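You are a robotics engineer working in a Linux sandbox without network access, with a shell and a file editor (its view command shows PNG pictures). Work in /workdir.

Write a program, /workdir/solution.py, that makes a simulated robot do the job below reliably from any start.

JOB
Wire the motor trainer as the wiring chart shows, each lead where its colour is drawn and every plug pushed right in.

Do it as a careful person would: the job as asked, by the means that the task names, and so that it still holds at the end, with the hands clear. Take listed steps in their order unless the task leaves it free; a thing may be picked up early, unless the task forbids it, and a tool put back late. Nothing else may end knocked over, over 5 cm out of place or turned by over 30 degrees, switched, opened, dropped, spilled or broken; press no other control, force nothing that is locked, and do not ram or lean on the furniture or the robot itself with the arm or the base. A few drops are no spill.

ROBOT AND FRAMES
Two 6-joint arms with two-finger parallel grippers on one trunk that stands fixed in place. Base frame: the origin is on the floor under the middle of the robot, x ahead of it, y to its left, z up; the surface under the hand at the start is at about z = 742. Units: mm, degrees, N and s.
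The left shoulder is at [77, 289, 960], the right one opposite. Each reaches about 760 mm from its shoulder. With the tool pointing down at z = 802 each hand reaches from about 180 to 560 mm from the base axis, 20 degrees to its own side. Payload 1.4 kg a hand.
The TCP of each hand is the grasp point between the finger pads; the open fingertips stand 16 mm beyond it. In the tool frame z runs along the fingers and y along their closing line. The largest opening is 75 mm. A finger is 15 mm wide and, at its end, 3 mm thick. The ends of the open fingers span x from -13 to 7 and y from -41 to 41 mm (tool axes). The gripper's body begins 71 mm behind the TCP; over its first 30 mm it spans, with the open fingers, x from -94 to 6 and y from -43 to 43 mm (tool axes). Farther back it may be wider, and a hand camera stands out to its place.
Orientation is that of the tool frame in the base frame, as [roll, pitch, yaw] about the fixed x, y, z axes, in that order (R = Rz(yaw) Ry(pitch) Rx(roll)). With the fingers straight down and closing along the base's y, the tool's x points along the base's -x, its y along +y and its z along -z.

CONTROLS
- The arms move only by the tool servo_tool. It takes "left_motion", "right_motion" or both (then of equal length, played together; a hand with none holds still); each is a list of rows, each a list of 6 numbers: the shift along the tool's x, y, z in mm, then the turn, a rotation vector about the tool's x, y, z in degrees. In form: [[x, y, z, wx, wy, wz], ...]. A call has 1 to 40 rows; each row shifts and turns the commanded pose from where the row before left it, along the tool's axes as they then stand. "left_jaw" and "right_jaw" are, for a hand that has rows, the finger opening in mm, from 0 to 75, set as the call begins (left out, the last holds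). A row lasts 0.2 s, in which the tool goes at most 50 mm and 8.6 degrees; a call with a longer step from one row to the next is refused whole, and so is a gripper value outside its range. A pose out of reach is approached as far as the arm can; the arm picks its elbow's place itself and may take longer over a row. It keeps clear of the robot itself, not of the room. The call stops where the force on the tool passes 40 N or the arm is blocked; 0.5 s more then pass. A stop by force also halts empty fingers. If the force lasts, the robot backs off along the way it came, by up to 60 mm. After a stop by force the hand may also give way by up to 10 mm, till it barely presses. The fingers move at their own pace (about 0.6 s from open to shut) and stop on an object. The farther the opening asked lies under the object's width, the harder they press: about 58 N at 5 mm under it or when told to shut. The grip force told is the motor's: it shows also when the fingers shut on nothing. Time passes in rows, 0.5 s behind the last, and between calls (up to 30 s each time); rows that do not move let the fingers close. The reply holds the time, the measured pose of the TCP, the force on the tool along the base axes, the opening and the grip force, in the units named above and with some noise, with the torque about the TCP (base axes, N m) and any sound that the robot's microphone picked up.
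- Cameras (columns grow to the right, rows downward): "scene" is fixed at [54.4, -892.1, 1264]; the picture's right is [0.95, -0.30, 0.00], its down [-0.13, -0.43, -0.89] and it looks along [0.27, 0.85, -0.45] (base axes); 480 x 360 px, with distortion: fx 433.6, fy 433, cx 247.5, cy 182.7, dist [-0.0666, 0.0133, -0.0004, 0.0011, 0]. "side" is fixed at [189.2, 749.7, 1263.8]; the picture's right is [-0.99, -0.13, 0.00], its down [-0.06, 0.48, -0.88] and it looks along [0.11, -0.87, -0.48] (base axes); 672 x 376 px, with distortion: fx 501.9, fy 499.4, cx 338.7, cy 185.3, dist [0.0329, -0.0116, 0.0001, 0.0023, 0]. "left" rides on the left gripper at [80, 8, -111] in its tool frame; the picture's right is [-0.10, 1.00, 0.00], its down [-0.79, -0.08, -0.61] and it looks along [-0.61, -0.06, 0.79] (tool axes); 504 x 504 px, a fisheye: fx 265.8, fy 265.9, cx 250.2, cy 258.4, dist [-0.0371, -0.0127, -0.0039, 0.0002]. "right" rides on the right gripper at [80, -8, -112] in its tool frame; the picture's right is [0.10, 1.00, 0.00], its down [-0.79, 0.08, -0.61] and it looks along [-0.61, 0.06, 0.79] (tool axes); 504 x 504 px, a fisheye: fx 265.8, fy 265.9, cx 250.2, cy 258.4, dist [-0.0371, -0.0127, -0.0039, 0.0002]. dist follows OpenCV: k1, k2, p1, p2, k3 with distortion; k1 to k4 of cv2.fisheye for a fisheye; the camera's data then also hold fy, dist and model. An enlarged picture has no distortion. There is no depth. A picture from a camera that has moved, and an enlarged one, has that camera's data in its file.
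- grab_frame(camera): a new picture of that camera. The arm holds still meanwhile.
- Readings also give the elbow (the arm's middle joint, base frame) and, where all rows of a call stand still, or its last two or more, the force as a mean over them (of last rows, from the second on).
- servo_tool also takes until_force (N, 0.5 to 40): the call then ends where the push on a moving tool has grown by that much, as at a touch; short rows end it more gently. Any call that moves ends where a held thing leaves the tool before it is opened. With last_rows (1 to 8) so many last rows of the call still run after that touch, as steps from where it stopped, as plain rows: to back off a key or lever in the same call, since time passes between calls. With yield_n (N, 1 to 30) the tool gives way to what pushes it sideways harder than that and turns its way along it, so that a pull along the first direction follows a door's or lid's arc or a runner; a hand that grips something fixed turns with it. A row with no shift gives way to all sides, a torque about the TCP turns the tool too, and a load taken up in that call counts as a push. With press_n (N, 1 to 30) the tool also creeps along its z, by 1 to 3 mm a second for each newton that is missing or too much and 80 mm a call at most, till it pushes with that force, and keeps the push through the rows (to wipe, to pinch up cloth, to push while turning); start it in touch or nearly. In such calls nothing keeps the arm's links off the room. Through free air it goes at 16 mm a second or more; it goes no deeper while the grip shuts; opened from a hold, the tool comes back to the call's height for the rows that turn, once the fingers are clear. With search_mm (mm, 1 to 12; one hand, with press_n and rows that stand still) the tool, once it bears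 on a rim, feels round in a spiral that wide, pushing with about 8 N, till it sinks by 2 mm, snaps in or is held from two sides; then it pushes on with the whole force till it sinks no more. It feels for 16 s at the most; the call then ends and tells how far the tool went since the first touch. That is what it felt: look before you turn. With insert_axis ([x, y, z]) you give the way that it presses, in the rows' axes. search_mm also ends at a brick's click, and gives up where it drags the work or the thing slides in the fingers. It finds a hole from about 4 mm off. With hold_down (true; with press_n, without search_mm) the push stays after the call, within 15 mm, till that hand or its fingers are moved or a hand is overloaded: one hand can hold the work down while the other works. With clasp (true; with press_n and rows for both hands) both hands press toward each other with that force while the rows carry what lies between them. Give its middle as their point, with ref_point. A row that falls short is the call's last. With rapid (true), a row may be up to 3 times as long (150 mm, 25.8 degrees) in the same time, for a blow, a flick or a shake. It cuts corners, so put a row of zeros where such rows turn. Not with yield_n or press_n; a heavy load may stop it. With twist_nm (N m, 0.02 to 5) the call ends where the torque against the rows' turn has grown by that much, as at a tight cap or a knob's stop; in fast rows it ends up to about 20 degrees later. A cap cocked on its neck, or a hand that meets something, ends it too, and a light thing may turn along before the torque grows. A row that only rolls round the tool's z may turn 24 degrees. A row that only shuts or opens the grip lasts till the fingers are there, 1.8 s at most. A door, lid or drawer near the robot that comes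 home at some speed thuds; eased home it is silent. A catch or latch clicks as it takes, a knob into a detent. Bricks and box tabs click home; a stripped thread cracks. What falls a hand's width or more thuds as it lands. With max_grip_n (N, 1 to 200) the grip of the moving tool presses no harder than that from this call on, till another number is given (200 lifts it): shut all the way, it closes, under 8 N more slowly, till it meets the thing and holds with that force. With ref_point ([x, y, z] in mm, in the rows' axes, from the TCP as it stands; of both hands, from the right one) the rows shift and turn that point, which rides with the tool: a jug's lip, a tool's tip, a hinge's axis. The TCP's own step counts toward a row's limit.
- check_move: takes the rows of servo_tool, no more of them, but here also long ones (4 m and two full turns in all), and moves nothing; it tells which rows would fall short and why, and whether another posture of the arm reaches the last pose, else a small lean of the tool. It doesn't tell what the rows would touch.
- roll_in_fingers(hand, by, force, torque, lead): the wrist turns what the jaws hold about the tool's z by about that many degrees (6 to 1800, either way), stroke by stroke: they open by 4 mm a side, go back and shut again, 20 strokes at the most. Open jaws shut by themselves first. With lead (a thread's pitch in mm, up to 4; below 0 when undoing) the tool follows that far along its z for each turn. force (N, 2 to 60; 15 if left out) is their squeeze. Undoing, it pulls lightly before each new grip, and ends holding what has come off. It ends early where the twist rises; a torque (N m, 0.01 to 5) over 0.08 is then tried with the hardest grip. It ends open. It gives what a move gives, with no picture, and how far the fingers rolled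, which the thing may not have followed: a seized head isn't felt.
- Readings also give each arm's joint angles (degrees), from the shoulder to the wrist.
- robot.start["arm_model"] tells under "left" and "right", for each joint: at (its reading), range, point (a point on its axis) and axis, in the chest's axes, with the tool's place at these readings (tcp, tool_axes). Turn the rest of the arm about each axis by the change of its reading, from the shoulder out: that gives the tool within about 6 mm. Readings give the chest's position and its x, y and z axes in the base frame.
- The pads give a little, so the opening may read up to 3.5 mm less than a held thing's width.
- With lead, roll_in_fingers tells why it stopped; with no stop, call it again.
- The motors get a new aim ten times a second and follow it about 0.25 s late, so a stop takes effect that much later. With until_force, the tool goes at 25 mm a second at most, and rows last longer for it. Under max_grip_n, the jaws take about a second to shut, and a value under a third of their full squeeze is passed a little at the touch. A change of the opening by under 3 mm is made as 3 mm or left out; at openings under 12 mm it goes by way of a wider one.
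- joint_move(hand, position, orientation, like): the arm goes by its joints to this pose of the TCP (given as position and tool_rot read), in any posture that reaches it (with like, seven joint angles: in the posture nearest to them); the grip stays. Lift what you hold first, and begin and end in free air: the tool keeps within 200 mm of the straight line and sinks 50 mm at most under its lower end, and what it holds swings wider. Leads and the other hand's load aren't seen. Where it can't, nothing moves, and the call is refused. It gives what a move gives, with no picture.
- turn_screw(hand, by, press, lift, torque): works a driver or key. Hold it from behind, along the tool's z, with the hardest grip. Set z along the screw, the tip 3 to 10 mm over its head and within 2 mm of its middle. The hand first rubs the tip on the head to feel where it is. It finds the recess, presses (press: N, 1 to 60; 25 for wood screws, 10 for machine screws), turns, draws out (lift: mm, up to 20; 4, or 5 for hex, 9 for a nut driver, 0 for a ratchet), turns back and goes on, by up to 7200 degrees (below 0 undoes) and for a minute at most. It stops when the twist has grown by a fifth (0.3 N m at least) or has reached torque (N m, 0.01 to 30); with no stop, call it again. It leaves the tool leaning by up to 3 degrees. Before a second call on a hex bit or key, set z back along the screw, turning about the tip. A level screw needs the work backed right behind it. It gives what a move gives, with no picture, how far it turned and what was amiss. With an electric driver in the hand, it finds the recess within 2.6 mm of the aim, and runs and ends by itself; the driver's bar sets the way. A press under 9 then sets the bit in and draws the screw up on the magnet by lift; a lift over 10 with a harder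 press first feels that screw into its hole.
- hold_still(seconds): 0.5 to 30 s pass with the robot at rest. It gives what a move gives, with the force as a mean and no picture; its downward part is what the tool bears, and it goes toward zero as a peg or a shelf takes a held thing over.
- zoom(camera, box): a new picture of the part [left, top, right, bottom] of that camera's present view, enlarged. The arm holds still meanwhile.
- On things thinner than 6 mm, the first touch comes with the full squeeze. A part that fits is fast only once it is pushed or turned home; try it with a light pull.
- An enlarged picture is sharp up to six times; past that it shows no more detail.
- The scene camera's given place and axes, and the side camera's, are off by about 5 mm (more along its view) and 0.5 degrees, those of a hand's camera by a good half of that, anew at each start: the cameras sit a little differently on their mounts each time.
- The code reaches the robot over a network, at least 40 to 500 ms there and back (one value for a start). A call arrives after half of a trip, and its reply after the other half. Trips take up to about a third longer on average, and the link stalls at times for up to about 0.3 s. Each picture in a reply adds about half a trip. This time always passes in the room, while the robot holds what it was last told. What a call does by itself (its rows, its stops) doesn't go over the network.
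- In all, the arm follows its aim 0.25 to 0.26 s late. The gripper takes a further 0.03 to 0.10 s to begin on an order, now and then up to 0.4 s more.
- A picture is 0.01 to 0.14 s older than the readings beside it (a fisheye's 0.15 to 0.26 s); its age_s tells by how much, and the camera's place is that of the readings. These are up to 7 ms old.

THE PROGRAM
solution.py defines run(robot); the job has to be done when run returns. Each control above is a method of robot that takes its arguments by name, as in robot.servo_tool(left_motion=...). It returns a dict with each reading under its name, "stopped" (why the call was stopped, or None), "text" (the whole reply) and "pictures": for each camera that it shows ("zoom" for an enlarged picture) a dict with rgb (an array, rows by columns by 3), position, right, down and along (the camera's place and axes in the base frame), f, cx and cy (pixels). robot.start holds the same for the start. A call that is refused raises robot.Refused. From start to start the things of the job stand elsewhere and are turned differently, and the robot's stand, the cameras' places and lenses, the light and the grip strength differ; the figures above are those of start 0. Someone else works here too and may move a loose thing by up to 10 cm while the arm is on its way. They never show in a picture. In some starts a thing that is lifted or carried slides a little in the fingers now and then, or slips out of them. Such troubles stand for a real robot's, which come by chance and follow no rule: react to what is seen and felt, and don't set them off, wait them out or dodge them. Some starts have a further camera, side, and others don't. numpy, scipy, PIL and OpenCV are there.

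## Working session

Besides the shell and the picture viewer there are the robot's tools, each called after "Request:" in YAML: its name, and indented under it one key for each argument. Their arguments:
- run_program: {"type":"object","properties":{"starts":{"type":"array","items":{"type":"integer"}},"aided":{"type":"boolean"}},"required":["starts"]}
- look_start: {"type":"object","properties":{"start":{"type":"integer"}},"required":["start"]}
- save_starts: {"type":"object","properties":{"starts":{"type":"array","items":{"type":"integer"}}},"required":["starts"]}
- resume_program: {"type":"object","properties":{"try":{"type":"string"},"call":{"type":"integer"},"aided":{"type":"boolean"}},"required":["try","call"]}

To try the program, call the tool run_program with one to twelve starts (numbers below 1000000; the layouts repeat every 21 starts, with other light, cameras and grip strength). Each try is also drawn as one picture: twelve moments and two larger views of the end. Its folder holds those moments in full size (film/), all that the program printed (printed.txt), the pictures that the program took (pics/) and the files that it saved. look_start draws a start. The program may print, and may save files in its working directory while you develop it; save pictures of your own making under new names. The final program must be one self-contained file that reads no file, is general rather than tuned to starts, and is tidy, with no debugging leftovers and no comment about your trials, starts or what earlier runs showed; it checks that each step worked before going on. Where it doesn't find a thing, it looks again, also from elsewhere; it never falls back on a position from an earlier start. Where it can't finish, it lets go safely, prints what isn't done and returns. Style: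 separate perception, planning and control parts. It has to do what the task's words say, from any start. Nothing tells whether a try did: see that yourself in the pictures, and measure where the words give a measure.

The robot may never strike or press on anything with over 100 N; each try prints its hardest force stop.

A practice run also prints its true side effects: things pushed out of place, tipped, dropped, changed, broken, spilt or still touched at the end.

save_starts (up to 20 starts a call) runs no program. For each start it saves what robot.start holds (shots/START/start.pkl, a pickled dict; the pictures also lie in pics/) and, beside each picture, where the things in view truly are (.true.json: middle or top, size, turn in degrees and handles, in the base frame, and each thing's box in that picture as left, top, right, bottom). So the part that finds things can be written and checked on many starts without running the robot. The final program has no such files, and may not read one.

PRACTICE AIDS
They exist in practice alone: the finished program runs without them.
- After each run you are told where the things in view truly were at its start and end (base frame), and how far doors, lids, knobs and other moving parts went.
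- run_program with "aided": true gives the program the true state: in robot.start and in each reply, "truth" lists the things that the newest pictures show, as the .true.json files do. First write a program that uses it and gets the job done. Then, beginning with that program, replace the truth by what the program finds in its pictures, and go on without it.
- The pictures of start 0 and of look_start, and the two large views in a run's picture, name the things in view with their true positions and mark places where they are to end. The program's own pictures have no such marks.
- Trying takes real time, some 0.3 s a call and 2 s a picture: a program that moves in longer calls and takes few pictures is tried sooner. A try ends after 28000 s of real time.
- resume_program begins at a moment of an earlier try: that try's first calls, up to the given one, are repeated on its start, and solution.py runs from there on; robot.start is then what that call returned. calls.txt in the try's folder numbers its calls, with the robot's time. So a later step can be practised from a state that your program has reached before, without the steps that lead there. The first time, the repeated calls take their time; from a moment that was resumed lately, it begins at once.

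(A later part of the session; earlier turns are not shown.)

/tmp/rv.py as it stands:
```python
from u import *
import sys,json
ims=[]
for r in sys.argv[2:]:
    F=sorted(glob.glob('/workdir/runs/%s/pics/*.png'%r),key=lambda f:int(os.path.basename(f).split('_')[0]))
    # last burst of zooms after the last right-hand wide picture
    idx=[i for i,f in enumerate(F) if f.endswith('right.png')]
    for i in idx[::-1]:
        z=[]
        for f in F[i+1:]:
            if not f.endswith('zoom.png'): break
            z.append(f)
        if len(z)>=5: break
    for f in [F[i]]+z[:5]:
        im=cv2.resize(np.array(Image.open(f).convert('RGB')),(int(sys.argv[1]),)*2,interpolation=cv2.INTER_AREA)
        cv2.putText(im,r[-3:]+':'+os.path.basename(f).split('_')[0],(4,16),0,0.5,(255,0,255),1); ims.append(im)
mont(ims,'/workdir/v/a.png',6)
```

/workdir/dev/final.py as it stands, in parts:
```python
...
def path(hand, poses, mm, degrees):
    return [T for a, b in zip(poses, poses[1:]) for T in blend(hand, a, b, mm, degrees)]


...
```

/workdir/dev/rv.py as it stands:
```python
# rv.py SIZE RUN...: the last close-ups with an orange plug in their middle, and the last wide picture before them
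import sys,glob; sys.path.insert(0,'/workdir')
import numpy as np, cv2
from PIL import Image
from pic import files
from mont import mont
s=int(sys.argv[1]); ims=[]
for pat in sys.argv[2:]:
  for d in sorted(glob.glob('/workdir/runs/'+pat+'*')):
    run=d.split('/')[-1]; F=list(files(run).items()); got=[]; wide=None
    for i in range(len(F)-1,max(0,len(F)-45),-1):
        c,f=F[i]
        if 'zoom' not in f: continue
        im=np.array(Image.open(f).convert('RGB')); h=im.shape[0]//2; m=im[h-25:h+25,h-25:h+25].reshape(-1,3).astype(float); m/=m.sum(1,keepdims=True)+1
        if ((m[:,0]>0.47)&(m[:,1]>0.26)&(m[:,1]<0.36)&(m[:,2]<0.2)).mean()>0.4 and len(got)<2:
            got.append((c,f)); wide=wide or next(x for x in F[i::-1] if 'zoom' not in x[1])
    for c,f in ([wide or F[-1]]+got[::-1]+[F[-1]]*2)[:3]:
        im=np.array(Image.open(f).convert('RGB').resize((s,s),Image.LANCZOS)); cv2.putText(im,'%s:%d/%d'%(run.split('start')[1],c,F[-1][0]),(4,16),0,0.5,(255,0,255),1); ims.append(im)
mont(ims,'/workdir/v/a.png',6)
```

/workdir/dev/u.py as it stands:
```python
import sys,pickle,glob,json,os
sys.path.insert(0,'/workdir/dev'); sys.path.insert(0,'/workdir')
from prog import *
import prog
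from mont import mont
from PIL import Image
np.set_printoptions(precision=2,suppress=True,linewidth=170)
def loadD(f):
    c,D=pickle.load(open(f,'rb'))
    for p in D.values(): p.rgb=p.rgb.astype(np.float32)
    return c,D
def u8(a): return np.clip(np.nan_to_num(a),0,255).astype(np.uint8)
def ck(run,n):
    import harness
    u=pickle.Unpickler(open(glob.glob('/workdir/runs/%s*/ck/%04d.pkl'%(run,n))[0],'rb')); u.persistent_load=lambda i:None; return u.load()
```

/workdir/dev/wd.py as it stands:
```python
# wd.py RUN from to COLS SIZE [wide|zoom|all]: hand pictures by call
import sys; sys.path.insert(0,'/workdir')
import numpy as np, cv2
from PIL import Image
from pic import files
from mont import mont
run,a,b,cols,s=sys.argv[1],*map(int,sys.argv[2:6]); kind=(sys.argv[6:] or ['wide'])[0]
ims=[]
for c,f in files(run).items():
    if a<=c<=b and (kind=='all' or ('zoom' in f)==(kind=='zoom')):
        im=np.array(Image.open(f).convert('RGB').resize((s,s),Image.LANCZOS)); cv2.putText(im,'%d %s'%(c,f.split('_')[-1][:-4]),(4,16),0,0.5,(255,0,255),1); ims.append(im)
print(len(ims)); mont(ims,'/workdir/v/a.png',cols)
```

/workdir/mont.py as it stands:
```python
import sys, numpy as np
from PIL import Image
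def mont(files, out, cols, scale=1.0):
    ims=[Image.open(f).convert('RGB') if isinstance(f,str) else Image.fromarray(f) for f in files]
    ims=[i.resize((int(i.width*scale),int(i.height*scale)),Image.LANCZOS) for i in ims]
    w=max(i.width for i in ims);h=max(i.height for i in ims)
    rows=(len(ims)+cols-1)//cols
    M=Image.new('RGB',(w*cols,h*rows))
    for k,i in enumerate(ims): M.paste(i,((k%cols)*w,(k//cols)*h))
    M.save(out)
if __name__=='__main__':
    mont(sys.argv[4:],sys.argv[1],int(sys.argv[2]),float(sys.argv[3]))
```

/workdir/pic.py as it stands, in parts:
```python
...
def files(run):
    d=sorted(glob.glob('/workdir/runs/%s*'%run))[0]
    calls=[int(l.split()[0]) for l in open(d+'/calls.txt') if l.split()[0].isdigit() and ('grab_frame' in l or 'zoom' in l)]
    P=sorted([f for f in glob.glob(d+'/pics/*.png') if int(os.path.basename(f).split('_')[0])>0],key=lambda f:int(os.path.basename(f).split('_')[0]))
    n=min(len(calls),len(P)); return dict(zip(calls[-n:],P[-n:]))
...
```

Request:
run_program:
  starts: [217,218,219,220,221,222,223,224,225,226,227,228]

```text
start 217: the program ran to its end; ended at 1122 s after 696 calls; force stops 0; side effects: none; picture: runs/061_start217/film.png
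truly, at the start (base frame, mm): red patch lead middle [258.0, 338.0, 745.0]; red plug middle [235.0, 244.0, 748.0], turned -1.0 degrees; red plug middle [277.0, 243.0, 748.0], turned -1.0 degrees; black patch lead middle [360.0, 355.0, 745.0]; black plug middle [344.0, 260.0, 748.0], turned 5.0 degrees; black plug middle [386.0, 262.0, 748.0], turned 179.0 degrees; yellow patch lead middle [503.0, 325.0, 745.0]; yellow plug middle [468.0, 235.0, 748.0], turned -7.0 degrees; yellow plug middle [509.0, 228.0, 748.0], turned -7.0 degrees; green patch lead middle [313.0, -320.0, 745.0]; green plug middle [272.0, -232.0, 748.0], turned -169.0 degrees; green plug middle [313.0, -223.0, 748.0], turned 13.0 degrees; blue patch lead middle [401.0, -288.0, 745.0]; blue plug middle [361.0, -199.0, 748.0], turned 12.0 degrees; blue plug middle [402.0, -191.0, 748.0], turned -169.0 degrees; orange patch lead middle [480.0, -286.0, 745.0]
truly, at the end (base frame, mm): red patch lead middle [384.0, 60.0, 830.0]; red plug middle [406.0, 41.0, 803.0], turned -2.0 degrees; red plug middle [392.0, 137.0, 803.0], turned -132.0 degrees; black patch lead middle [337.0, 66.0, 827.0]; black plug middle [362.0, 41.0, 803.0], turned 74.0 degrees; black plug middle [393.0, 97.0, 803.0], turned -151.0 degrees; yellow patch lead middle [269.0, 87.0, 831.0]; yellow plug middle [302.0, 40.0, 803.0], turned 135.0 degrees; yellow plug middle [300.0, 135.0, 803.0], turned -57.0 degrees; green patch lead middle [265.0, 54.0, 858.0]; green plug middle [303.0, -6.0, 803.0], turned -140.0 degrees; green plug middle [301.0, 95.0, 803.0], turned -11.0 degrees; blue patch lead middle [336.0, 4.0, 863.0]; blue plug middle [304.0, -62.0, 803.0], turned -136.0 degrees; blue plug middle [407.0, -5.0, 803.0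], turned 128.0 degrees; orange patch lead middle [350.0, -80.0, 881.0]

start 218: the program ran to its end; ended at 1929 s after 1163 calls; force stops 0; side effects: none; picture: runs/061_start218/film.png
truly, at the start (base frame, mm): red patch lead middle [248.0, 224.0, 745.0]; red plug middle [217.0, 132.0, 748.0], turned -5.0 degrees; red plug middle [259.0, 128.0, 748.0], turned -6.0 degrees; black patch lead middle [307.0, 225.0, 745.0]; black plug middle [299.0, 129.0, 748.0], turned 9.0 degrees; black plug middle [341.0, 135.0, 748.0], turned -176.0 degrees; yellow patch lead middle [431.0, 243.0, 745.0]; yellow plug middle [419.0, 147.0, 748.0], turned 7.0 degrees; yellow plug middle [460.0, 151.0, 748.0], turned 7.0 degrees; green patch lead middle [248.0, -383.0, 745.0]; green plug middle [226.0, -288.0, 748.0], turned 180.0 degrees; green plug middle [268.0, -288.0, 748.0], turned 2.0 degrees; blue patch lead middle [339.0, -406.0, 745.0]; blue plug middle [319.0, -311.0, 748.0], turned 0.0 degrees; blue plug middle [361.0, -311.0, 748.0], turned 179.0 degrees; orange patch lead middle [400.0, -369.0, 745.0]
truly, at the end (base frame, mm): red patch lead middle [410.0, -3.0, 824.0]; red plug middle [366.0, 43.0, 803.0], turned -144.0 degrees; red plug middle [382.0, -53.0, 803.0], turned -55.0 degrees; black patch lead middle [370.0, -70.0, 851.0]; black plug middle [338.0, -55.0, 803.0], turned 85.0 degrees; black plug middle [368.0, 3.0, 803.0], turned -161.0 degrees; yellow patch lead middle [262.0, -4.0, 830.0]; yellow plug middle [279.0, -58.0, 803.0], turned 90.0 degrees; yellow plug middle [274.0, 38.0, 803.0], turned -117.0 degrees; green patch lead middle [253.0, -38.0, 834.0]; green plug middle [276.0, -2.0, 803.0], turned 136.0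 degrees; green plug middle [281.0, -104.0, 803.0], turned -36.0 degrees; blue patch lead middle [361.0, -118.0, 853.0]; blue plug middle [385.0, -98.0, 803.0], turned -104.0 degrees; blue plug middle [284.0, -160.0, 803.0], turned -136.0 degrees; orange patch lead middle [307.0, -162.0, 840.0]

start 219: the program ran to its end; ended at 3571 s after 2014 calls; force stops 0; side effects: none; picture: runs/061_start219/film.png
truly, at the start (base frame, mm): red patch lead middle [462.0, 220.0, 745.0]; red plug middle [427.0, 129.0, 748.0], turned -8.0 degrees; red plug middle [468.0, 123.0, 748.0], turned -8.0 degrees; black patch lead middle [541.0, 231.0, 745.0]; black plug middle [508.0, 140.0, 748.0], turned -6.0 degrees; black plug middle [550.0, 135.0, 748.0], turned 169.0 degrees; yellow patch lead middle [684.0, 214.0, 745.0]; yellow plug middle [653.0, 122.0, 748.0], turned -4.0 degrees; yellow plug middle [695.0, 118.0, 748.0], turned -4.0 degrees; green patch lead middle [459.0, -378.0, 745.0]; green plug middle [397.0, -303.0, 748.0], turned -157.0 degrees; green plug middle [435.0, -284.0, 748.0], turned 29.0 degrees; blue patch lead middle [540.0, -423.0, 746.0]; blue plug middle [519.0, -327.0, 748.0], turned 0.0 degrees; blue plug middle [561.0, -329.0, 748.0], turned -1.0 degrees; orange patch lead middle [580.0, -384.0, 745.0]
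truly, at the end (base frame, mm): red patch lead middle [569.0, -4.0, 867.0]; red plug middle [543.0, -59.0, 803.0], turned 141.0 degrees; red plug middle [524.0, 36.0, 803.0], turned -27.0 degrees; black patch lead middle [505.0, -65.0, 825.0]; black plug middle [527.0, -4.0, 803.0], turned 12.0 degrees; black plug middle [499.0, -62.0, 803.0], turned -13.0 degrees; yellow patch lead middle [403.0, -21.0, 873.0]; yellow plug middle [432.0, 28.0, 803.0], turned -37.0 degrees; yellow plug middle [440.0, -67.0, 803.0], turned -23.0 degrees; green patch lead middle [446.0, -57.0, 825.0]; green plug middle [443.0, -113.0, 803.0], turned 23.0 degrees; green plug middle [435.0, -11.0, 803.0], turned -68.0 degrees; blue patch lead middle [483.0, -109.0, 827.0]; blue plug middle [547.0, -105.0, 803.0], turned -56.0 degrees; blue plug middle [448.0, -169.0, 803.0], turned -127.0 degrees; orange patch lead middle [520.0, -210.0, 835.0]
Not done: the orange plug is not in OUT 2

start 220: the program ran to its end; ended at 2395 s after 1297 calls; force stops 0; side effects: none; picture: runs/061_start220/film.png
truly, at the start (base frame, mm): red patch lead middle [323.0, 354.0, 746.0]; red plug middle [270.0, 272.0, 748.0], turned 160.0 degrees; red plug middle [303.0, 263.0, 748.0], turned 156.0 degrees; black patch lead middle [372.0, 319.0, 746.0]; black plug middle [358.0, 225.0, 748.0], turned 3.0 degrees; black plug middle [399.0, 225.0, 748.0], turned 3.0 degrees; yellow patch lead middle [491.0, 323.0, 745.0]; yellow plug middle [453.0, 234.0, 748.0], turned -9.0 degrees; yellow plug middle [494.0, 227.0, 748.0], turned -9.0 degrees; green patch lead middle [304.0, -280.0, 745.0]; green plug middle [278.0, -187.0, 748.0], turned -178.0 degrees; green plug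 middle [320.0, -185.0, 748.0], turned 4.0 degrees; blue patch lead middle [392.0, -315.0, 745.0]; blue plug middle [358.0, -224.0, 748.0], turned 8.0 degrees; blue plug middle [399.0, -219.0, 748.0], turned -173.0 degrees; orange patch lead middle [506.0, -150.0, 745.0]
truly, at the end (base frame, mm): red patch lead middle [400.0, 101.0, 835.0]; red plug middle [376.0, 142.0, 803.0], turned -81.0 degrees; red plug middle [388.0, 46.0, 803.0], turned 74.0 degrees; black patch lead middle [338.0, 81.0, 835.0]; black plug middle [344.0, 47.0, 803.0], turned 117.0 degrees; black plug middle [376.0, 102.0, 803.0], turned -163.0 degrees; yellow patch lead middle [271.0, 106.0, 840.0]; yellow plug middle [284.0, 47.0, 803.0], turned 106.0 degrees; yellow plug middle [284.0, 143.0, 804.0], turned -87.0 degrees; green patch lead middle [254.0, 57.0, 834.0]; green plug middle [283.0, 1.0, 803.0], turned -40.0 degrees; green plug middle [284.0, 103.0, 803.0], turned 172.0 degrees; blue patch lead middle [350.0, 1.0, 829.0]; blue plug middle [387.0, 0.0, 803.0], turned -49.0 degrees; blue plug middle [283.0, -55.0, 803.0], turned -17.0 degrees; orange patch lead middle [296.0, -74.0, 863.0]

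start 221: the program ran to its end; ended at 1670 s after 1025 calls; force stops 1, the hardest at 40 N; side effects: none; picture: runs/061_start221/film.png
truly, at the start (base frame, mm): red patch lead middle [403.0, 345.0, 746.0]; red plug middle [342.0, 264.0, 748.0], turned 152.0 degrees; red plug middle [383.0, 256.0, 748.0], turned 151.0 degrees; black patch lead middle [456.0, 359.0, 746.0]; black plug middle [428.0, 269.0, 748.0], turned -3.0 degrees; black plug middle [465.0, 262.0, 748.0], turned -8.0 degrees; yellow patch lead middle [657.0, 315.0, 745.0]; yellow plug middle [638.0, 218.0, 748.0], turned 146.0 degrees; green patch lead middle [362.0, -312.0, 745.0]; green plug middle [344.0, -217.0, 748.0], turned 177.0 degrees; green plug middle [386.0, -218.0, 748.0], turned -1.0 degrees; blue patch lead middle [497.0, -293.0, 745.0]; blue plug middle [445.0, -211.0, 748.0], turned 21.0 degrees; blue plug middle [485.0, -197.0, 748.0], turned -160.0 degrees; orange patch lead middle [599.0, -305.0, 745.0]; orange plug middle [538.0, -231.0, 748.0], turned -154.0 degrees
truly, at the end (base frame, mm): red patch lead middle [506.0, 96.0, 833.0]; red plug middle [533.0, 31.0, 803.0], turned -167.0 degrees; red plug middle [527.0, 127.0, 803.0], turned -68.0 degrees; black patch lead middle [497.0, 22.0, 828.0]; black plug middle [489.0, 34.0, 803.0], turned -145.0 degrees; black plug middle [525.0, 87.0, 803.0], turned -179.0 degrees; yellow patch lead middle [404.0, 81.0, 830.0]; yellow plug middle [436.0, 133.0, 803.0], turned -20.0 degrees; yellow plug middle [429.0, 38.0, 803.0], turned -89.0 degrees; green patch lead middle [476.0, 47.0, 844.0]; green plug middle [433.0, 93.0, 803.0], turned -16.0 degrees; green plug middle [426.0, -8.0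, 803.0], turned -93.0 degrees; blue patch lead middle [466.0, -11.0, 849.0]; blue plug middle [530.0, -15.0, 803.0], turned -33.0 degrees; blue plug middle [422.0, -64.0, 803.0], turned -145.0 degrees; orange patch lead middle [428.0, -43.0, 873.0]

start 222: the program ran to its end; ended at 1987 s after 1010 calls; force stops 1, the hardest at 40 N; side effects: none; picture: runs/061_start222/film.png
truly, at the start (base frame, mm): red patch lead middle [197.0, 266.0, 745.0]; red plug middle [176.0, 171.0, 748.0], turned 0.0 degrees; red plug middle [218.0, 171.0, 748.0], turned 0.0 degrees; black patch lead middle [363.0, 288.0, 745.0]; black plug middle [295.0, 219.0, 748.0], turned -30.0 degrees; black plug middle [330.0, 197.0, 748.0], turned 144.0 degrees; yellow patch lead middle [456.0, 301.0, 745.0]; yellow plug middle [398.0, 223.0, 748.0], turned -23.0 degrees; yellow plug middle [436.0, 206.0, 748.0], turned -23.0 degrees; green patch lead middle [201.0, -336.0, 745.0]; green plug middle [206.0, -239.0, 748.0], turned 163.0 degrees; green plug middle [247.0, -251.0, 748.0], turned -15.0 degrees; blue patch lead middle [350.0, -354.0, 746.0]; blue plug middle [308.0, -271.0, 748.0], turned 12.0 degrees; blue plug middle [343.0, -255.0, 748.0], turned 12.0 degrees; orange patch lead middle [382.0, -372.0, 746.0]
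truly, at the end (base frame, mm): red patch lead middle [388.0, 13.0, 824.0]; red plug middle [361.0, -19.0, 803.0], turned -11.0 degrees; red plug middle [359.0, 78.0, 803.0], turned -145.0 degrees; black patch lead middle [366.0, -8.0, 843.0]; black plug middle [318.0, -14.0, 803.0], turned 74.0 degrees; black plug middle [355.0, 38.0, 803.0], turned -22.0 degrees; yellow patch lead middle [230.0, 32.0, 827.0]; yellow plug middle [258.0, -8.0, 803.0], turned 179.0 degrees; yellow plug middle [267.0, 87.0, 803.0], turned -74.0 degrees; green patch lead middle [225.0, 1.0, 834.0]; green plug middle [264.0, 47.0, 803.0], turned -79.0 degrees; green plug middle [253.0, -54.0, 803.0], turned -17.0 degrees; blue patch lead middle [314.0, -80.0, 833.0]; blue plug middle [357.0, -65.0, 803.0], turned 83.0 degrees; blue plug middle [248.0, -110.0, 803.0], turned -32.0 degrees; orange patch lead middle [284.0, -112.0, 873.0]

start 223: the program ran to its end; ended at 1222 s after 850 calls; force stops 0; side effects: none; picture: runs/061_start223/film.png
truly, at the start (base frame, mm): red patch lead middle [330.0, 290.0, 745.0]; red plug middle [290.0, 202.0, 748.0], turned -11.0 degrees; red plug middle [331.0, 193.0, 748.0], turned -11.0 degrees; black patch lead middle [419.0, 300.0, 745.0]; black plug middle [376.0, 214.0, 748.0], turned -12.0 degrees; black plug middle [417.0, 204.0, 748.0], turned 162.0 degrees; yellow patch lead middle [539.0, 268.0, 745.0]; yellow plug middle [553.0, 172.0, 748.0], turned 22.0 degrees; yellow plug middle [592.0, 187.0, 748.0], turned 23.0 degrees; green patch lead middle [336.0, -317.0, 745.0]; green plug middle [295.0, -228.0, 748.0], turned -170.0 degrees; green plug middle [337.0, -221.0, 748.0], turned 11.0 degrees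; blue patch lead middle [399.0, -341.0, 745.0]; blue plug middle [399.0, -247.0, 748.0], turned 170.0 degrees; blue plug middle [438.0, -250.0, 748.0], turned -11.0 degrees; orange patch lead middle [467.0, -350.0, 745.0]
truly, at the end (base frame, mm): red patch lead middle [522.0, 36.0, 846.0]; red plug middle [470.0, 87.0, 803.0], turned 21.0 degrees; red plug middle [478.0, -9.0, 803.0], turned 125.0 degrees; black patch lead middle [432.0, -9.0, 829.0]; black plug middle [468.0, 48.0, 803.0], turned -1.0 degrees; black plug middle [434.0, -7.0, 803.0], turned -88.0 degrees; yellow patch lead middle [335.0, 45.0, 871.0]; yellow plug middle [378.0, 91.0, 803.0], turned -147.0 degrees; yellow plug middle [374.0, -5.0, 803.0], turned -128.0 degrees; green patch lead middle [399.0, 26.0, 820.0]; green plug middle [376.0, 51.0, 803.0], turned -153.0 degrees; green plug middle [372.0, -51.0, 803.0], turned -30.0 degrees; blue patch lead middle [399.0, -41.0, 850.0]; blue plug middle [370.0, -107.0, 803.0], turned -161.0 degrees; blue plug middle [476.0, -55.0, 803.0], turned 131.0 degrees; orange patch lead middle [374.0, -73.0, 844.0]

start 224: the program ran to its end; ended at 1947 s after 1183 calls; force stops 3, the hardest at 52 N; side effects: none; picture: runs/061_start224/film.png
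truly, at the start (base frame, mm): red patch lead middle [308.0, 398.0, 745.0]; red plug middle [279.0, 305.0, 748.0], turned -5.0 degrees; red plug middle [320.0, 301.0, 748.0], turned -5.0 degrees; black patch lead middle [373.0, 367.0, 745.0]; black plug middle [352.0, 273.0, 748.0], turned 1.0 degrees; black plug middle [394.0, 273.0, 748.0], turned 179.0 degrees; yellow patch lead middle [479.0, 417.0, 745.0]; yellow plug middle [442.0, 327.0, 748.0], turned -8.0 degrees; yellow plug middle [484.0, 320.0, 748.0], turned -8.0 degrees; green patch lead middle [296.0, -268.0, 745.0]; green plug middle [259.0, -178.0, 748.0], turned -172.0 degrees; green plug middle [301.0, -171.0, 748.0], turned 10.0 degrees; blue patch lead middle [378.0, -238.0, 745.0]; blue plug middle [359.0, -142.0, 748.0], turned -1.0 degrees; blue plug middle [401.0, -143.0, 748.0], turned 178.0 degrees; orange patch lead middle [478.0, -248.0, 745.0]
truly, at the end (base frame, mm): red patch lead middle [384.0, 121.0, 821.0]; red plug middle [410.0, 191.0, 803.0], turned -125.0 degrees; red plug middle [427.0, 95.0, 803.0], turned 169.0 degrees; black patch lead middle [354.0, 143.0, 841.0]; black plug middle [383.0, 93.0, 803.0], turned -120.0 degrees; black plug middle [412.0, 151.0, 803.0], turned -70.0 degrees; yellow patch lead middle [287.0, 128.0, 844.0]; yellow plug middle [323.0, 90.0, 803.0], turned -162.0 degrees; yellow plug middle [318.0, 186.0, 803.0], turned -70.0 degrees; green patch lead middle [346.0, 115.0, 826.0]; green plug middle [325.0, 44.0, 803.0], turned -42.0 degrees; green plug middle [320.0, 146.0, 803.0], turned -144.0 degrees; blue patch lead middle [359.0, 60.0, 847.0]; blue plug middle [328.0, -12.0, 803.0], turned -45.0 degrees; blue plug middle [429.0,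 50.0, 803.0], turned 153.0 degrees; orange patch lead middle [391.0, -32.0, 861.0]

start 225: the program ran to its end; ended at 1236 s after 733 calls; force stops 0; side effects: none; picture: runs/061_start225/film.png
truly, at the start (base frame, mm): red patch lead middle [285.0, 280.0, 745.0]; red plug middle [270.0, 185.0, 748.0], turned 4.0 degrees; red plug middle [312.0, 187.0, 748.0], turned 4.0 degrees; black patch lead middle [404.0, 307.0, 745.0]; black plug middle [361.0, 221.0, 748.0], turned 154.0 degrees; black plug middle [402.0, 211.0, 748.0], turned -11.0 degrees; yellow patch lead middle [455.0, 311.0, 746.0]; yellow plug middle [450.0, 214.0, 748.0], turned 6.0 degrees; yellow plug middle [492.0, 222.0, 748.0], turned 13.0 degrees; green patch lead middle [247.0, -337.0, 745.0]; green plug middle [228.0, -242.0, 748.0], turned 177.0 degrees; green plug middle [270.0, -243.0, 748.0], turned -1.0 degrees; blue patch lead middle [333.0, -361.0, 745.0]; blue plug middle [326.0, -264.0, 748.0], turned -8.0 degrees; blue plug middle [368.0, -270.0, 748.0], turned 171.0 degrees; orange patch lead middle [427.0, -343.0, 745.0]
truly, at the end (base frame, mm): red patch lead middle [407.0, 25.0, 827.0]; red plug middle [442.0, 79.0, 803.0], turned 8.0 degrees; red plug middle [440.0, -18.0, 803.0], turned 63.0 degrees; black patch lead middle [391.0, 33.0, 824.0]; black plug middle [397.0, -11.0, 803.0], turned -177.0 degrees; black plug middle [437.0, 39.0, 803.0], turned -16.0 degrees; yellow patch lead middle [313.0, 46.0, 860.0]; yellow plug middle [337.0, -2.0, 803.0], turned 136.0 degrees; yellow plug middle [351.0, 93.0, 803.0], turned -87.0 degrees; green patch lead middle [359.0, 31.0, 831.0]; green plug middle [345.0, 53.0, 803.0], turned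 171.0 degrees; green plug middle [330.0, -48.0, 803.0], turned -57.0 degrees; blue patch lead middle [384.0, -52.0, 831.0]; blue plug middle [433.0, -63.0, 803.0], turned -113.0 degrees; blue plug middle [322.0, -103.0, 803.0], turned -173.0 degrees; orange patch lead middle [354.0, -100.0, 882.0]

start 226: the program ran to its end; ended at 1111 s after 718 calls; force stops 0; side effects: none; picture: runs/061_start226/film.png
truly, at the start (base frame, mm): red patch lead middle [311.0, 296.0, 745.0]; red plug middle [321.0, 199.0, 748.0], turned 19.0 degrees; red plug middle [361.0, 212.0, 748.0], turned 19.0 degrees; black patch lead middle [447.0, 301.0, 745.0]; black plug middle [407.0, 213.0, 748.0], turned -11.0 degrees; black plug middle [448.0, 204.0, 748.0], turned 164.0 degrees; yellow patch lead middle [539.0, 285.0, 745.0]; yellow plug middle [502.0, 196.0, 748.0], turned -9.0 degrees; yellow plug middle [543.0, 189.0, 748.0], turned -8.0 degrees; green patch lead middle [307.0, -348.0, 745.0]; green plug middle [290.0, -253.0, 748.0], turned 177.0 degrees; green plug middle [332.0, -254.0, 748.0], turned -1.0 degrees; blue patch lead middle [398.0, -366.0, 745.0]; blue plug middle [380.0, -270.0, 748.0], turned -2.0 degrees; blue plug middle [422.0, -272.0, 748.0], turned 177.0 degrees; orange patch lead middle [519.0, -360.0, 745.0]
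truly, at the end (base frame, mm): red patch lead middle [535.0, 39.0, 856.0]; red plug middle [497.0, 88.0, 803.0], turned -108.0 degrees; red plug middle [501.0, -8.0, 803.0], turned -42.0 degrees; black patch lead middle [458.0, 53.0, 825.0]; black plug middle [457.0, -5.0, 803.0], turned 161.0 degrees; black plug middle [494.0, 48.0, 803.0], turned -13.0 degrees; yellow patch lead middle [371.0, 46.0, 823.0]; yellow plug middle [397.0, 0.0, 803.0], turned 119.0 degrees; yellow plug middle [405.0, 96.0, 803.0], turned -73.0 degrees; green patch lead middle [366.0, 30.0, 849.0]; green plug middle [393.0, -45.0, 803.0], turned -29.0 degrees; green plug middle [402.0, 56.0, 803.0], turned -165.0 degrees; blue patch lead middle [464.0, -73.0, 827.0]; blue plug middle [497.0, -54.0, 803.0], turned 32.0 degrees; blue plug middle [389.0, -101.0, 803.0], turned -144.0 degrees; orange patch lead middle [396.0, -69.0, 846.0]

start 227: the program ran to its end; ended at 1141 s after 747 calls; force stops 0; side effects: none; picture: runs/061_start227/film.png
truly, at the start (base frame, mm): red patch lead middle [323.0, 340.0, 745.0]; red plug middle [296.0, 246.0, 748.0], turned -3.0 degrees; red plug middle [338.0, 244.0, 748.0], turned -3.0 degrees; black patch lead middle [395.0, 356.0, 745.0]; black plug middle [382.0, 260.0, 748.0], turned 6.0 degrees; black plug middle [424.0, 264.0, 748.0], turned -179.0 degrees; yellow patch lead middle [506.0, 346.0, 745.0]; yellow plug middle [506.0, 249.0, 748.0], turned 14.0 degrees; yellow plug middle [547.0, 259.0, 748.0], turned 14.0 degrees; green patch lead middle [311.0, -287.0, 745.0]; green plug middle [319.0, -190.0, 748.0], turned 161.0 degrees; green plug middle [359.0, -203.0, 748.0], turned -17.0 degrees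; blue patch lead middle [421.0, -294.0, 745.0]; blue plug middle [405.0, -198.0, 748.0], turned -2.0 degrees; blue plug middle [447.0, -200.0, 748.0], turned 177.0 degrees; orange patch lead middle [509.0, -291.0, 745.0]
truly, at the end (base frame, mm): red patch lead middle [478.0, 57.0, 827.0]; red plug middle [501.0, 43.0, 803.0], turned 9.0 degrees; red plug middle [478.0, 137.0, 803.0], turned -129.0 degrees; black patch lead middle [431.0, 51.0, 829.0]; black plug middle [457.0, 37.0, 803.0], turned 36.0 degrees; black plug middle [482.0, 97.0, 803.0], turned -144.0 degrees; yellow patch lead middle [360.0, 70.0, 843.0]; yellow plug middle [398.0, 30.0, 803.0], turned 121.0 degrees; yellow plug middle [386.0, 125.0, 803.0], turned -91.0 degrees; green patch lead middle [396.0, 41.0, 859.0]; green plug middle [403.0, -16.0, 803.0], turned -50.0 degrees; green plug middle [391.0, 86.0, 803.0], turned -123.0 degrees; blue patch lead middle [426.0, -10.0, 856.0]; blue plug middle [410.0, -71.0, 803.0], turned -38.0 degrees; blue plug middle [507.0, -3.0, 803.0], turned 142.0 degrees; orange patch lead middle [415.0, -46.0, 861.0]

start 228: the program ran to its end; ended at 1675 s after 1015 calls; force stops 0; side effects: none; picture: runs/061_start228/film.png
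truly, at the start (base frame, mm): red patch lead middle [403.0, 350.0, 745.0]; red plug middle [356.0, 265.0, 748.0], turned 162.0 degrees; red plug middle [396.0, 254.0, 748.0], turned -146.0 degrees; black patch lead middle [392.0, 250.0, 745.0]; black plug middle [340.0, 169.0, 748.0], turned -16.0 degrees; black plug middle [380.0, 154.0, 748.0], turned 11.0 degrees; yellow patch lead middle [589.0, 314.0, 745.0]; yellow plug middle [607.0, 218.0, 748.0], turned 24.0 degrees; yellow plug middle [645.0, 235.0, 748.0], turned 25.0 degrees; green patch lead middle [404.0, -292.0, 745.0]; green plug middle [361.0, -205.0, 748.0], turned -167.0 degrees; green plug middle [402.0, -195.0, 748.0], turned 15.0 degrees; blue patch lead middle [492.0, -309.0, 746.0]; blue plug middle [456.0, -217.0, 748.0], turned 8.0 degrees; blue plug middle [492.0, -215.0, 748.0], turned 9.0 degrees; orange patch lead middle [544.0, -298.0, 747.0]
truly, at the end (base frame, mm): red patch lead middle [548.0, 53.0, 822.0]; red plug middle [548.0, 132.0, 803.0], turned 49.0 degrees; red plug middle [562.0, 37.0, 803.0], turned -172.0 degrees; black patch lead middle [506.0, 88.0, 824.0]; black plug middle [518.0, 36.0, 803.0], turned 168.0 degrees; black plug middle [549.0, 92.0, 803.0], turned 34.0 degrees; yellow patch lead middle [466.0, 100.0, 883.0]; yellow plug middle [456.0, 131.0, 803.0], turned -109.0 degrees; yellow plug middle [458.0, 35.0, 803.0], turned -9.0 degrees; green patch lead middle [468.0, 72.0, 838.0]; green plug middle [459.0, -11.0, 803.0], turned 158.0 degrees; green plug middle [457.0, 91.0, 803.0], turned 133.0 degrees; blue patch lead middle [520.0, -12.0, 833.0]; blue plug middle [563.0, -9.0, 803.0], turned 45.0 degrees; blue plug middle [460.0, -67.0, 803.0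], turned -58.0 degrees; orange patch lead middle [463.0, -31.0, 849.0]
```

```bash
cd /workdir/dev; python3 rv.py 250 061; cat ../runs/061_start219/printed.txt | head; cat ../pic.py; cat ../hp
```

```text
Not done: the orange plug is not in OUT 2
import sys,glob,os
from mont import mont
def files(run):
    d=sorted(glob.glob('/workdir/runs/%s*'%run))[0]
    calls=[int(l.split()[0]) for l in open(d+'/calls.txt') if l.split()[0].isdigit() and ('grab_frame' in l or 'zoom' in l)]
    P=sorted([f for f in glob.glob(d+'/pics/*.png') if int(os.path.basename(f).split('_')[0])>0],key=lambda f:int(os.path.basename(f).split('_')[0]))
    n=min(len(calls),len(P)); return dict(zip(calls[-n:],P[-n:]))
if __name__=='__main__':
    F=files(sys.argv[1]); from PIL import Image; import numpy as np
    ims=[]
    for c in sys.argv[4:]:
        k=max(x for x in F if x<=int(c)); im=Image.open(F[k]).convert('RGB'); s=int(sys.argv[3]); ims.append(np.array(im.resize((s,s*im.height//im.width),Image.LANCZOS)))
    mont(ims,'/workdir/v/a.png',int(sys.argv[2]))
#!/usr/bin/env python3
# hp COLS SIZE run:call ... : zoom pictures at or before calls
import sys,numpy as np,cv2
from PIL import Image
from pic import files
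from mont import mont
ims=[];C={}
for a in sys.argv[3:]:
    r,c=a.split(':'); r=r if '_' in r else r
    F=C.setdefault(r,files(r)); k=max(x for x in F if x<=int(c)); im=Image.open(F[k]).convert('RGB'); s=int(sys.argv[2])
    im=np.array(im.resize((s,s*im.height//im.width),Image.LANCZOS)); cv2.putText(im,a.split('start')[-1],(4,16),0,0.5,(255,0,255),1); ims.append(im)
mont(ims,'/workdir/v/a.png',int(sys.argv[1]))
```

View /workdir/v/a.png

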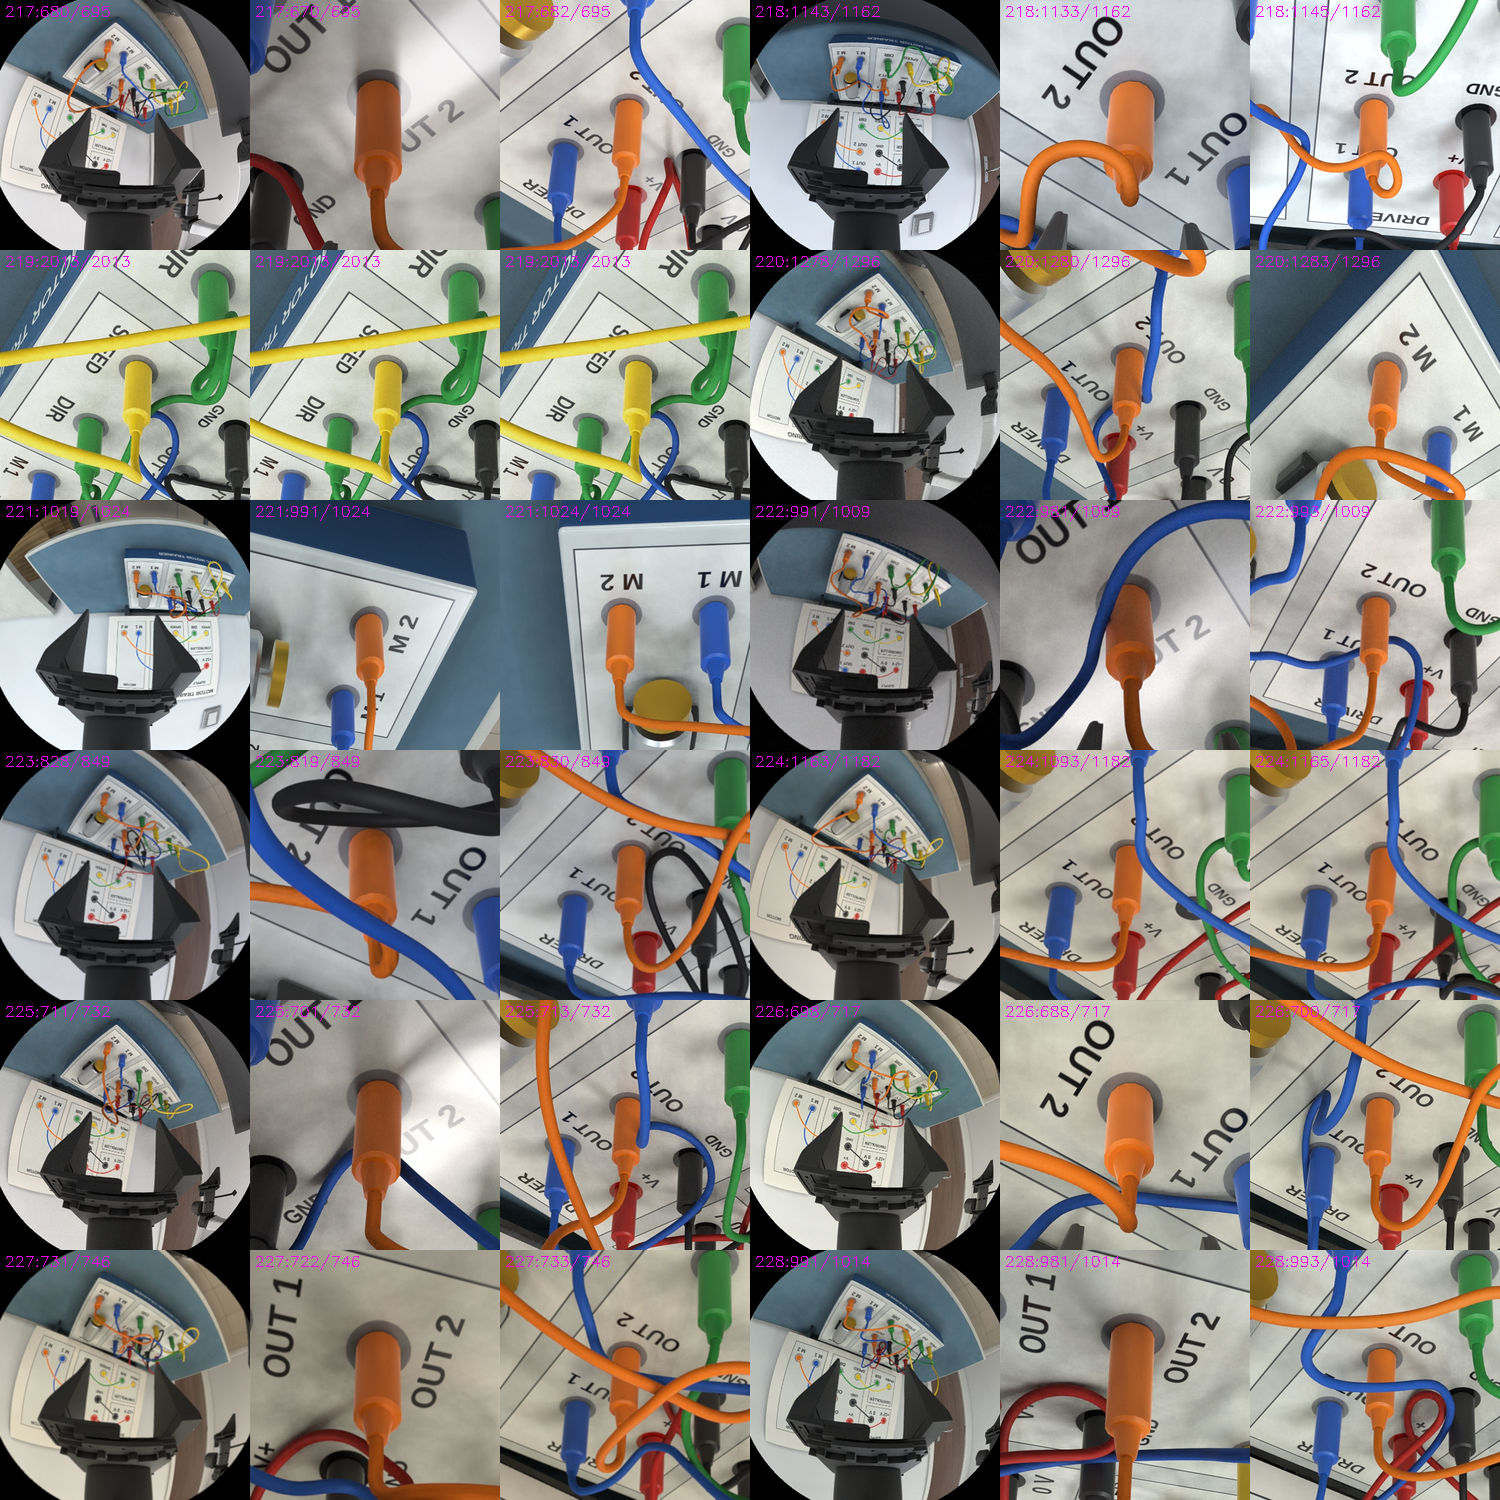

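View /workdir/runs/061_start219/film.png

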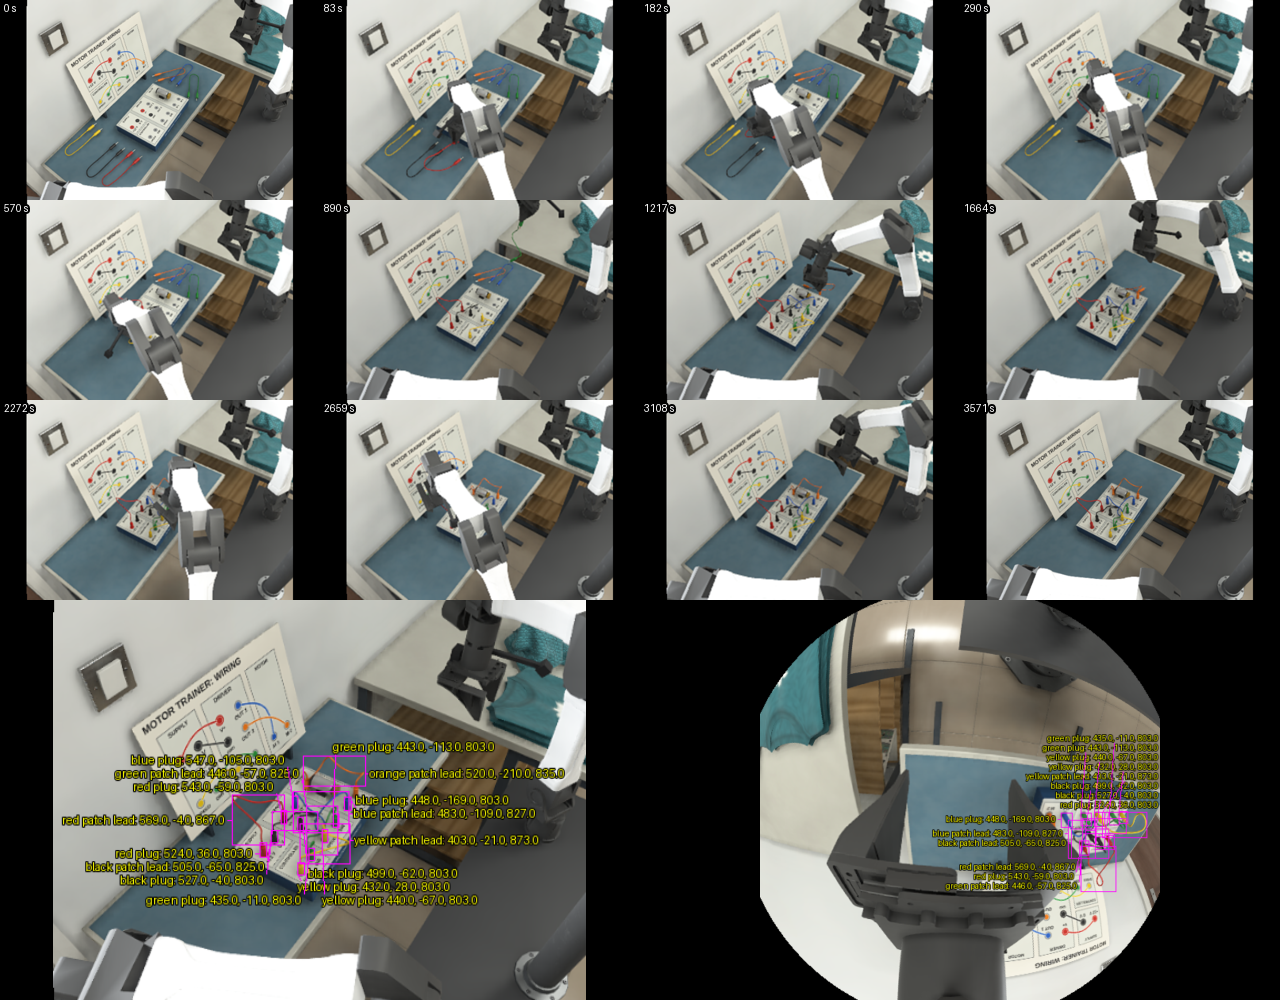

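```bash
cd /workdir/dev; awk '$2>1380 && $2<1385 || $2>1660 && $2<1665 || $2>2000 && $2<2004 || $2>2270 && $2<2274' ../runs/061_start219/calls.txt | head -12; python3 wd.py 061_start219 800 1060 8 200 all
```

```text
836 1382.9 s servo_tool
1018 1660.3 s servo_tool
1019 1661.1 s servo_tool
1020 1661.9 s servo_tool
1021 1664.2 s servo_tool
1022 1664.2 s grab_frame
1023 1664.7 s zoom
1198 2002.8 s servo_tool
1199 2002.9 s grab_frame
1332 2272.5 s servo_tool
1333 2272.6 s grab_frame
51
```

View /workdir/v/a.png

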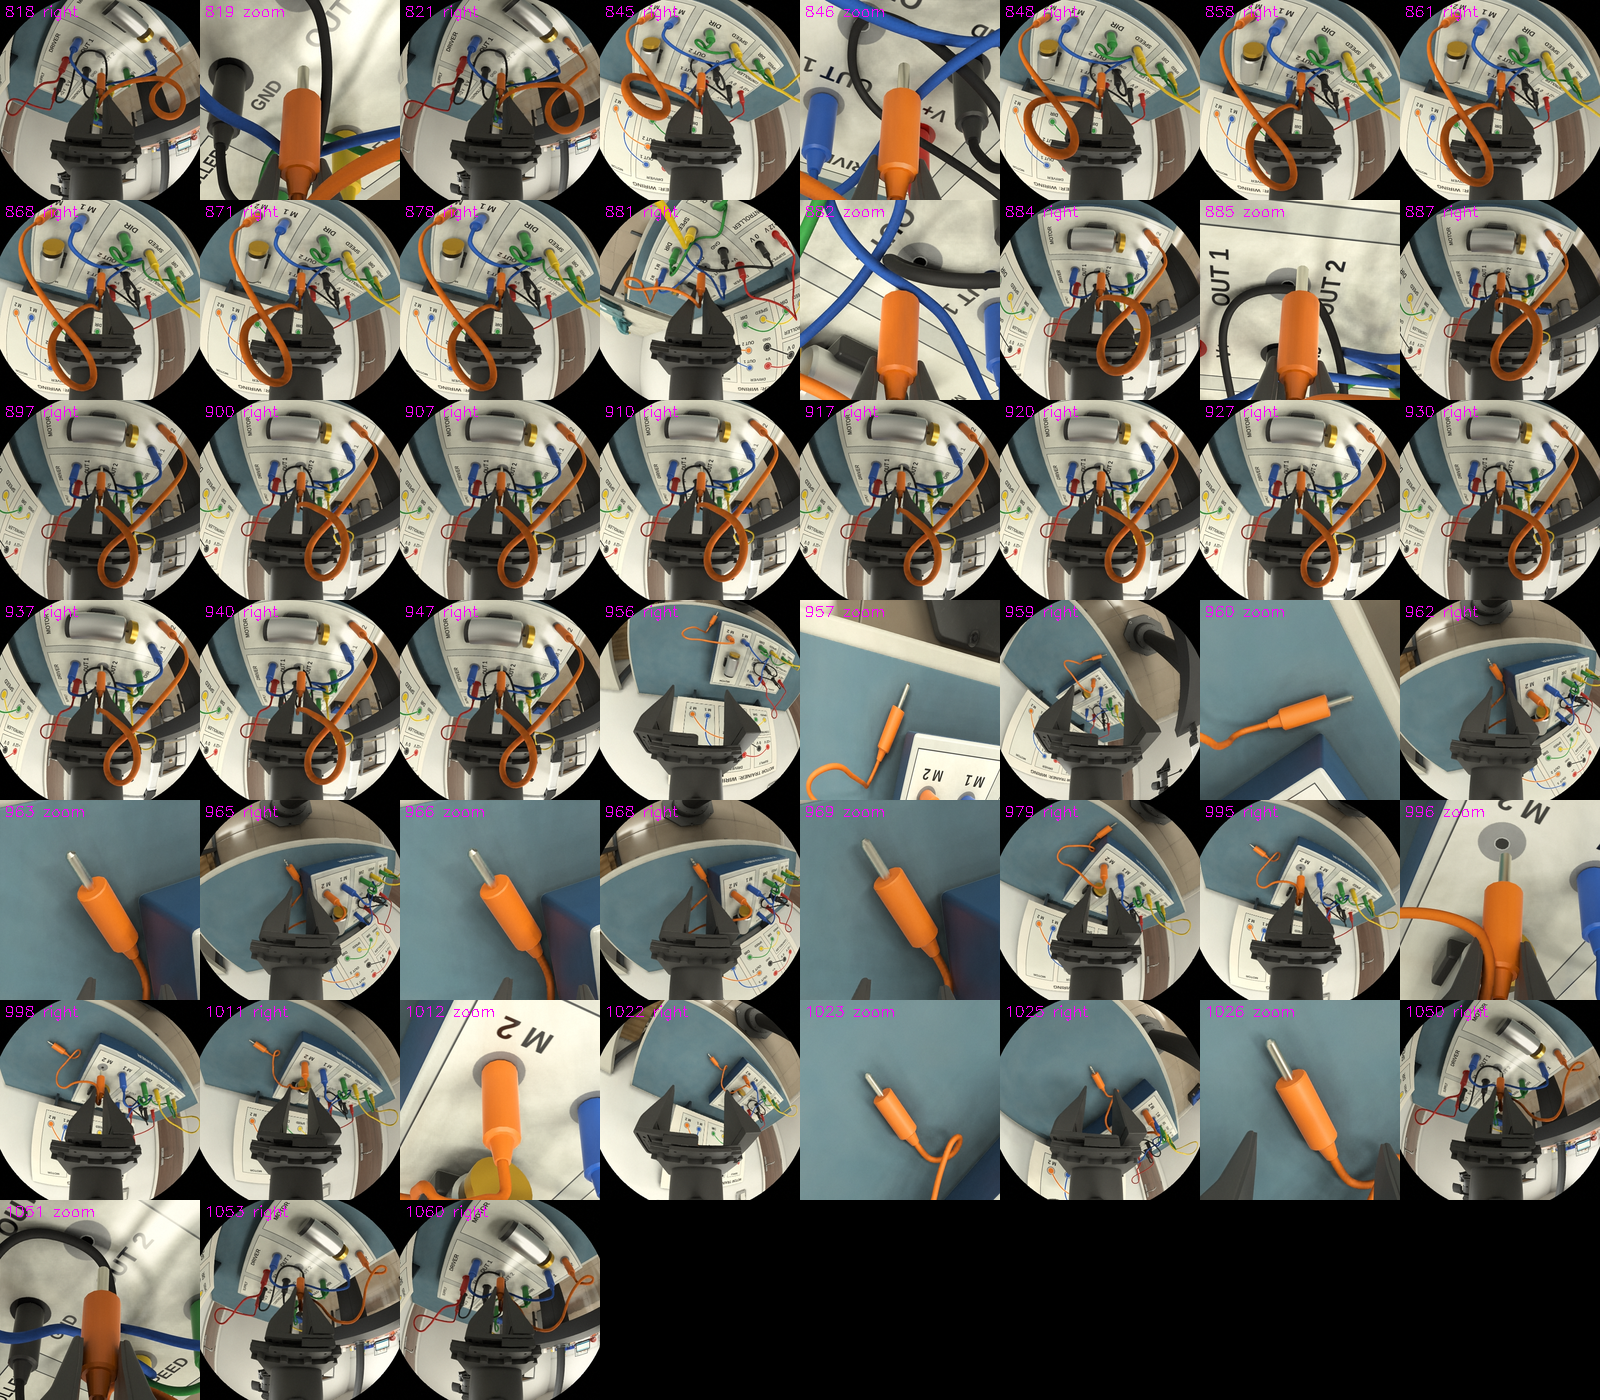

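```bash
cd /workdir/dev; python3 wd.py 061_start219 1060 1340 9 180 all; cp ../v/a.png ../v/b.png; cat > crop.py <<'EOF'
# crop.py RUN COLS SIZE x0 y0 x1 y1 call...: crops of wide pictures
import sys; sys.path.insert(0,'/workdir')
import numpy as np, cv2
from PIL import Image
from pic import files
from mont import mont
F=files(sys.argv[1]); cols,s,x0,y0,x1,y1=map(int,sys.argv[2:8]); ims=[]
for c in sys.argv[8:]:
    k=max(x for x in F if x<=int(c)); im=Image.open(F[k]).convert('RGB')
    if 'zoom' not in F[k]: im=im.crop((x0,y0,x1,y1))
    im=np.array(im.resize((s,s),Image.LANCZOS)); cv2.putText(im,str(k),(4,16),0,0.5,(255,0,255),1); ims.append(im)
mont(ims,'/workdir/v/a.png',cols)
EOF
python3 crop.py 061_start219 5 300 200 130 310 240 819 821 846 848 858 868 878 885 887 897 907 917 927 937 947
```

```text
124
```

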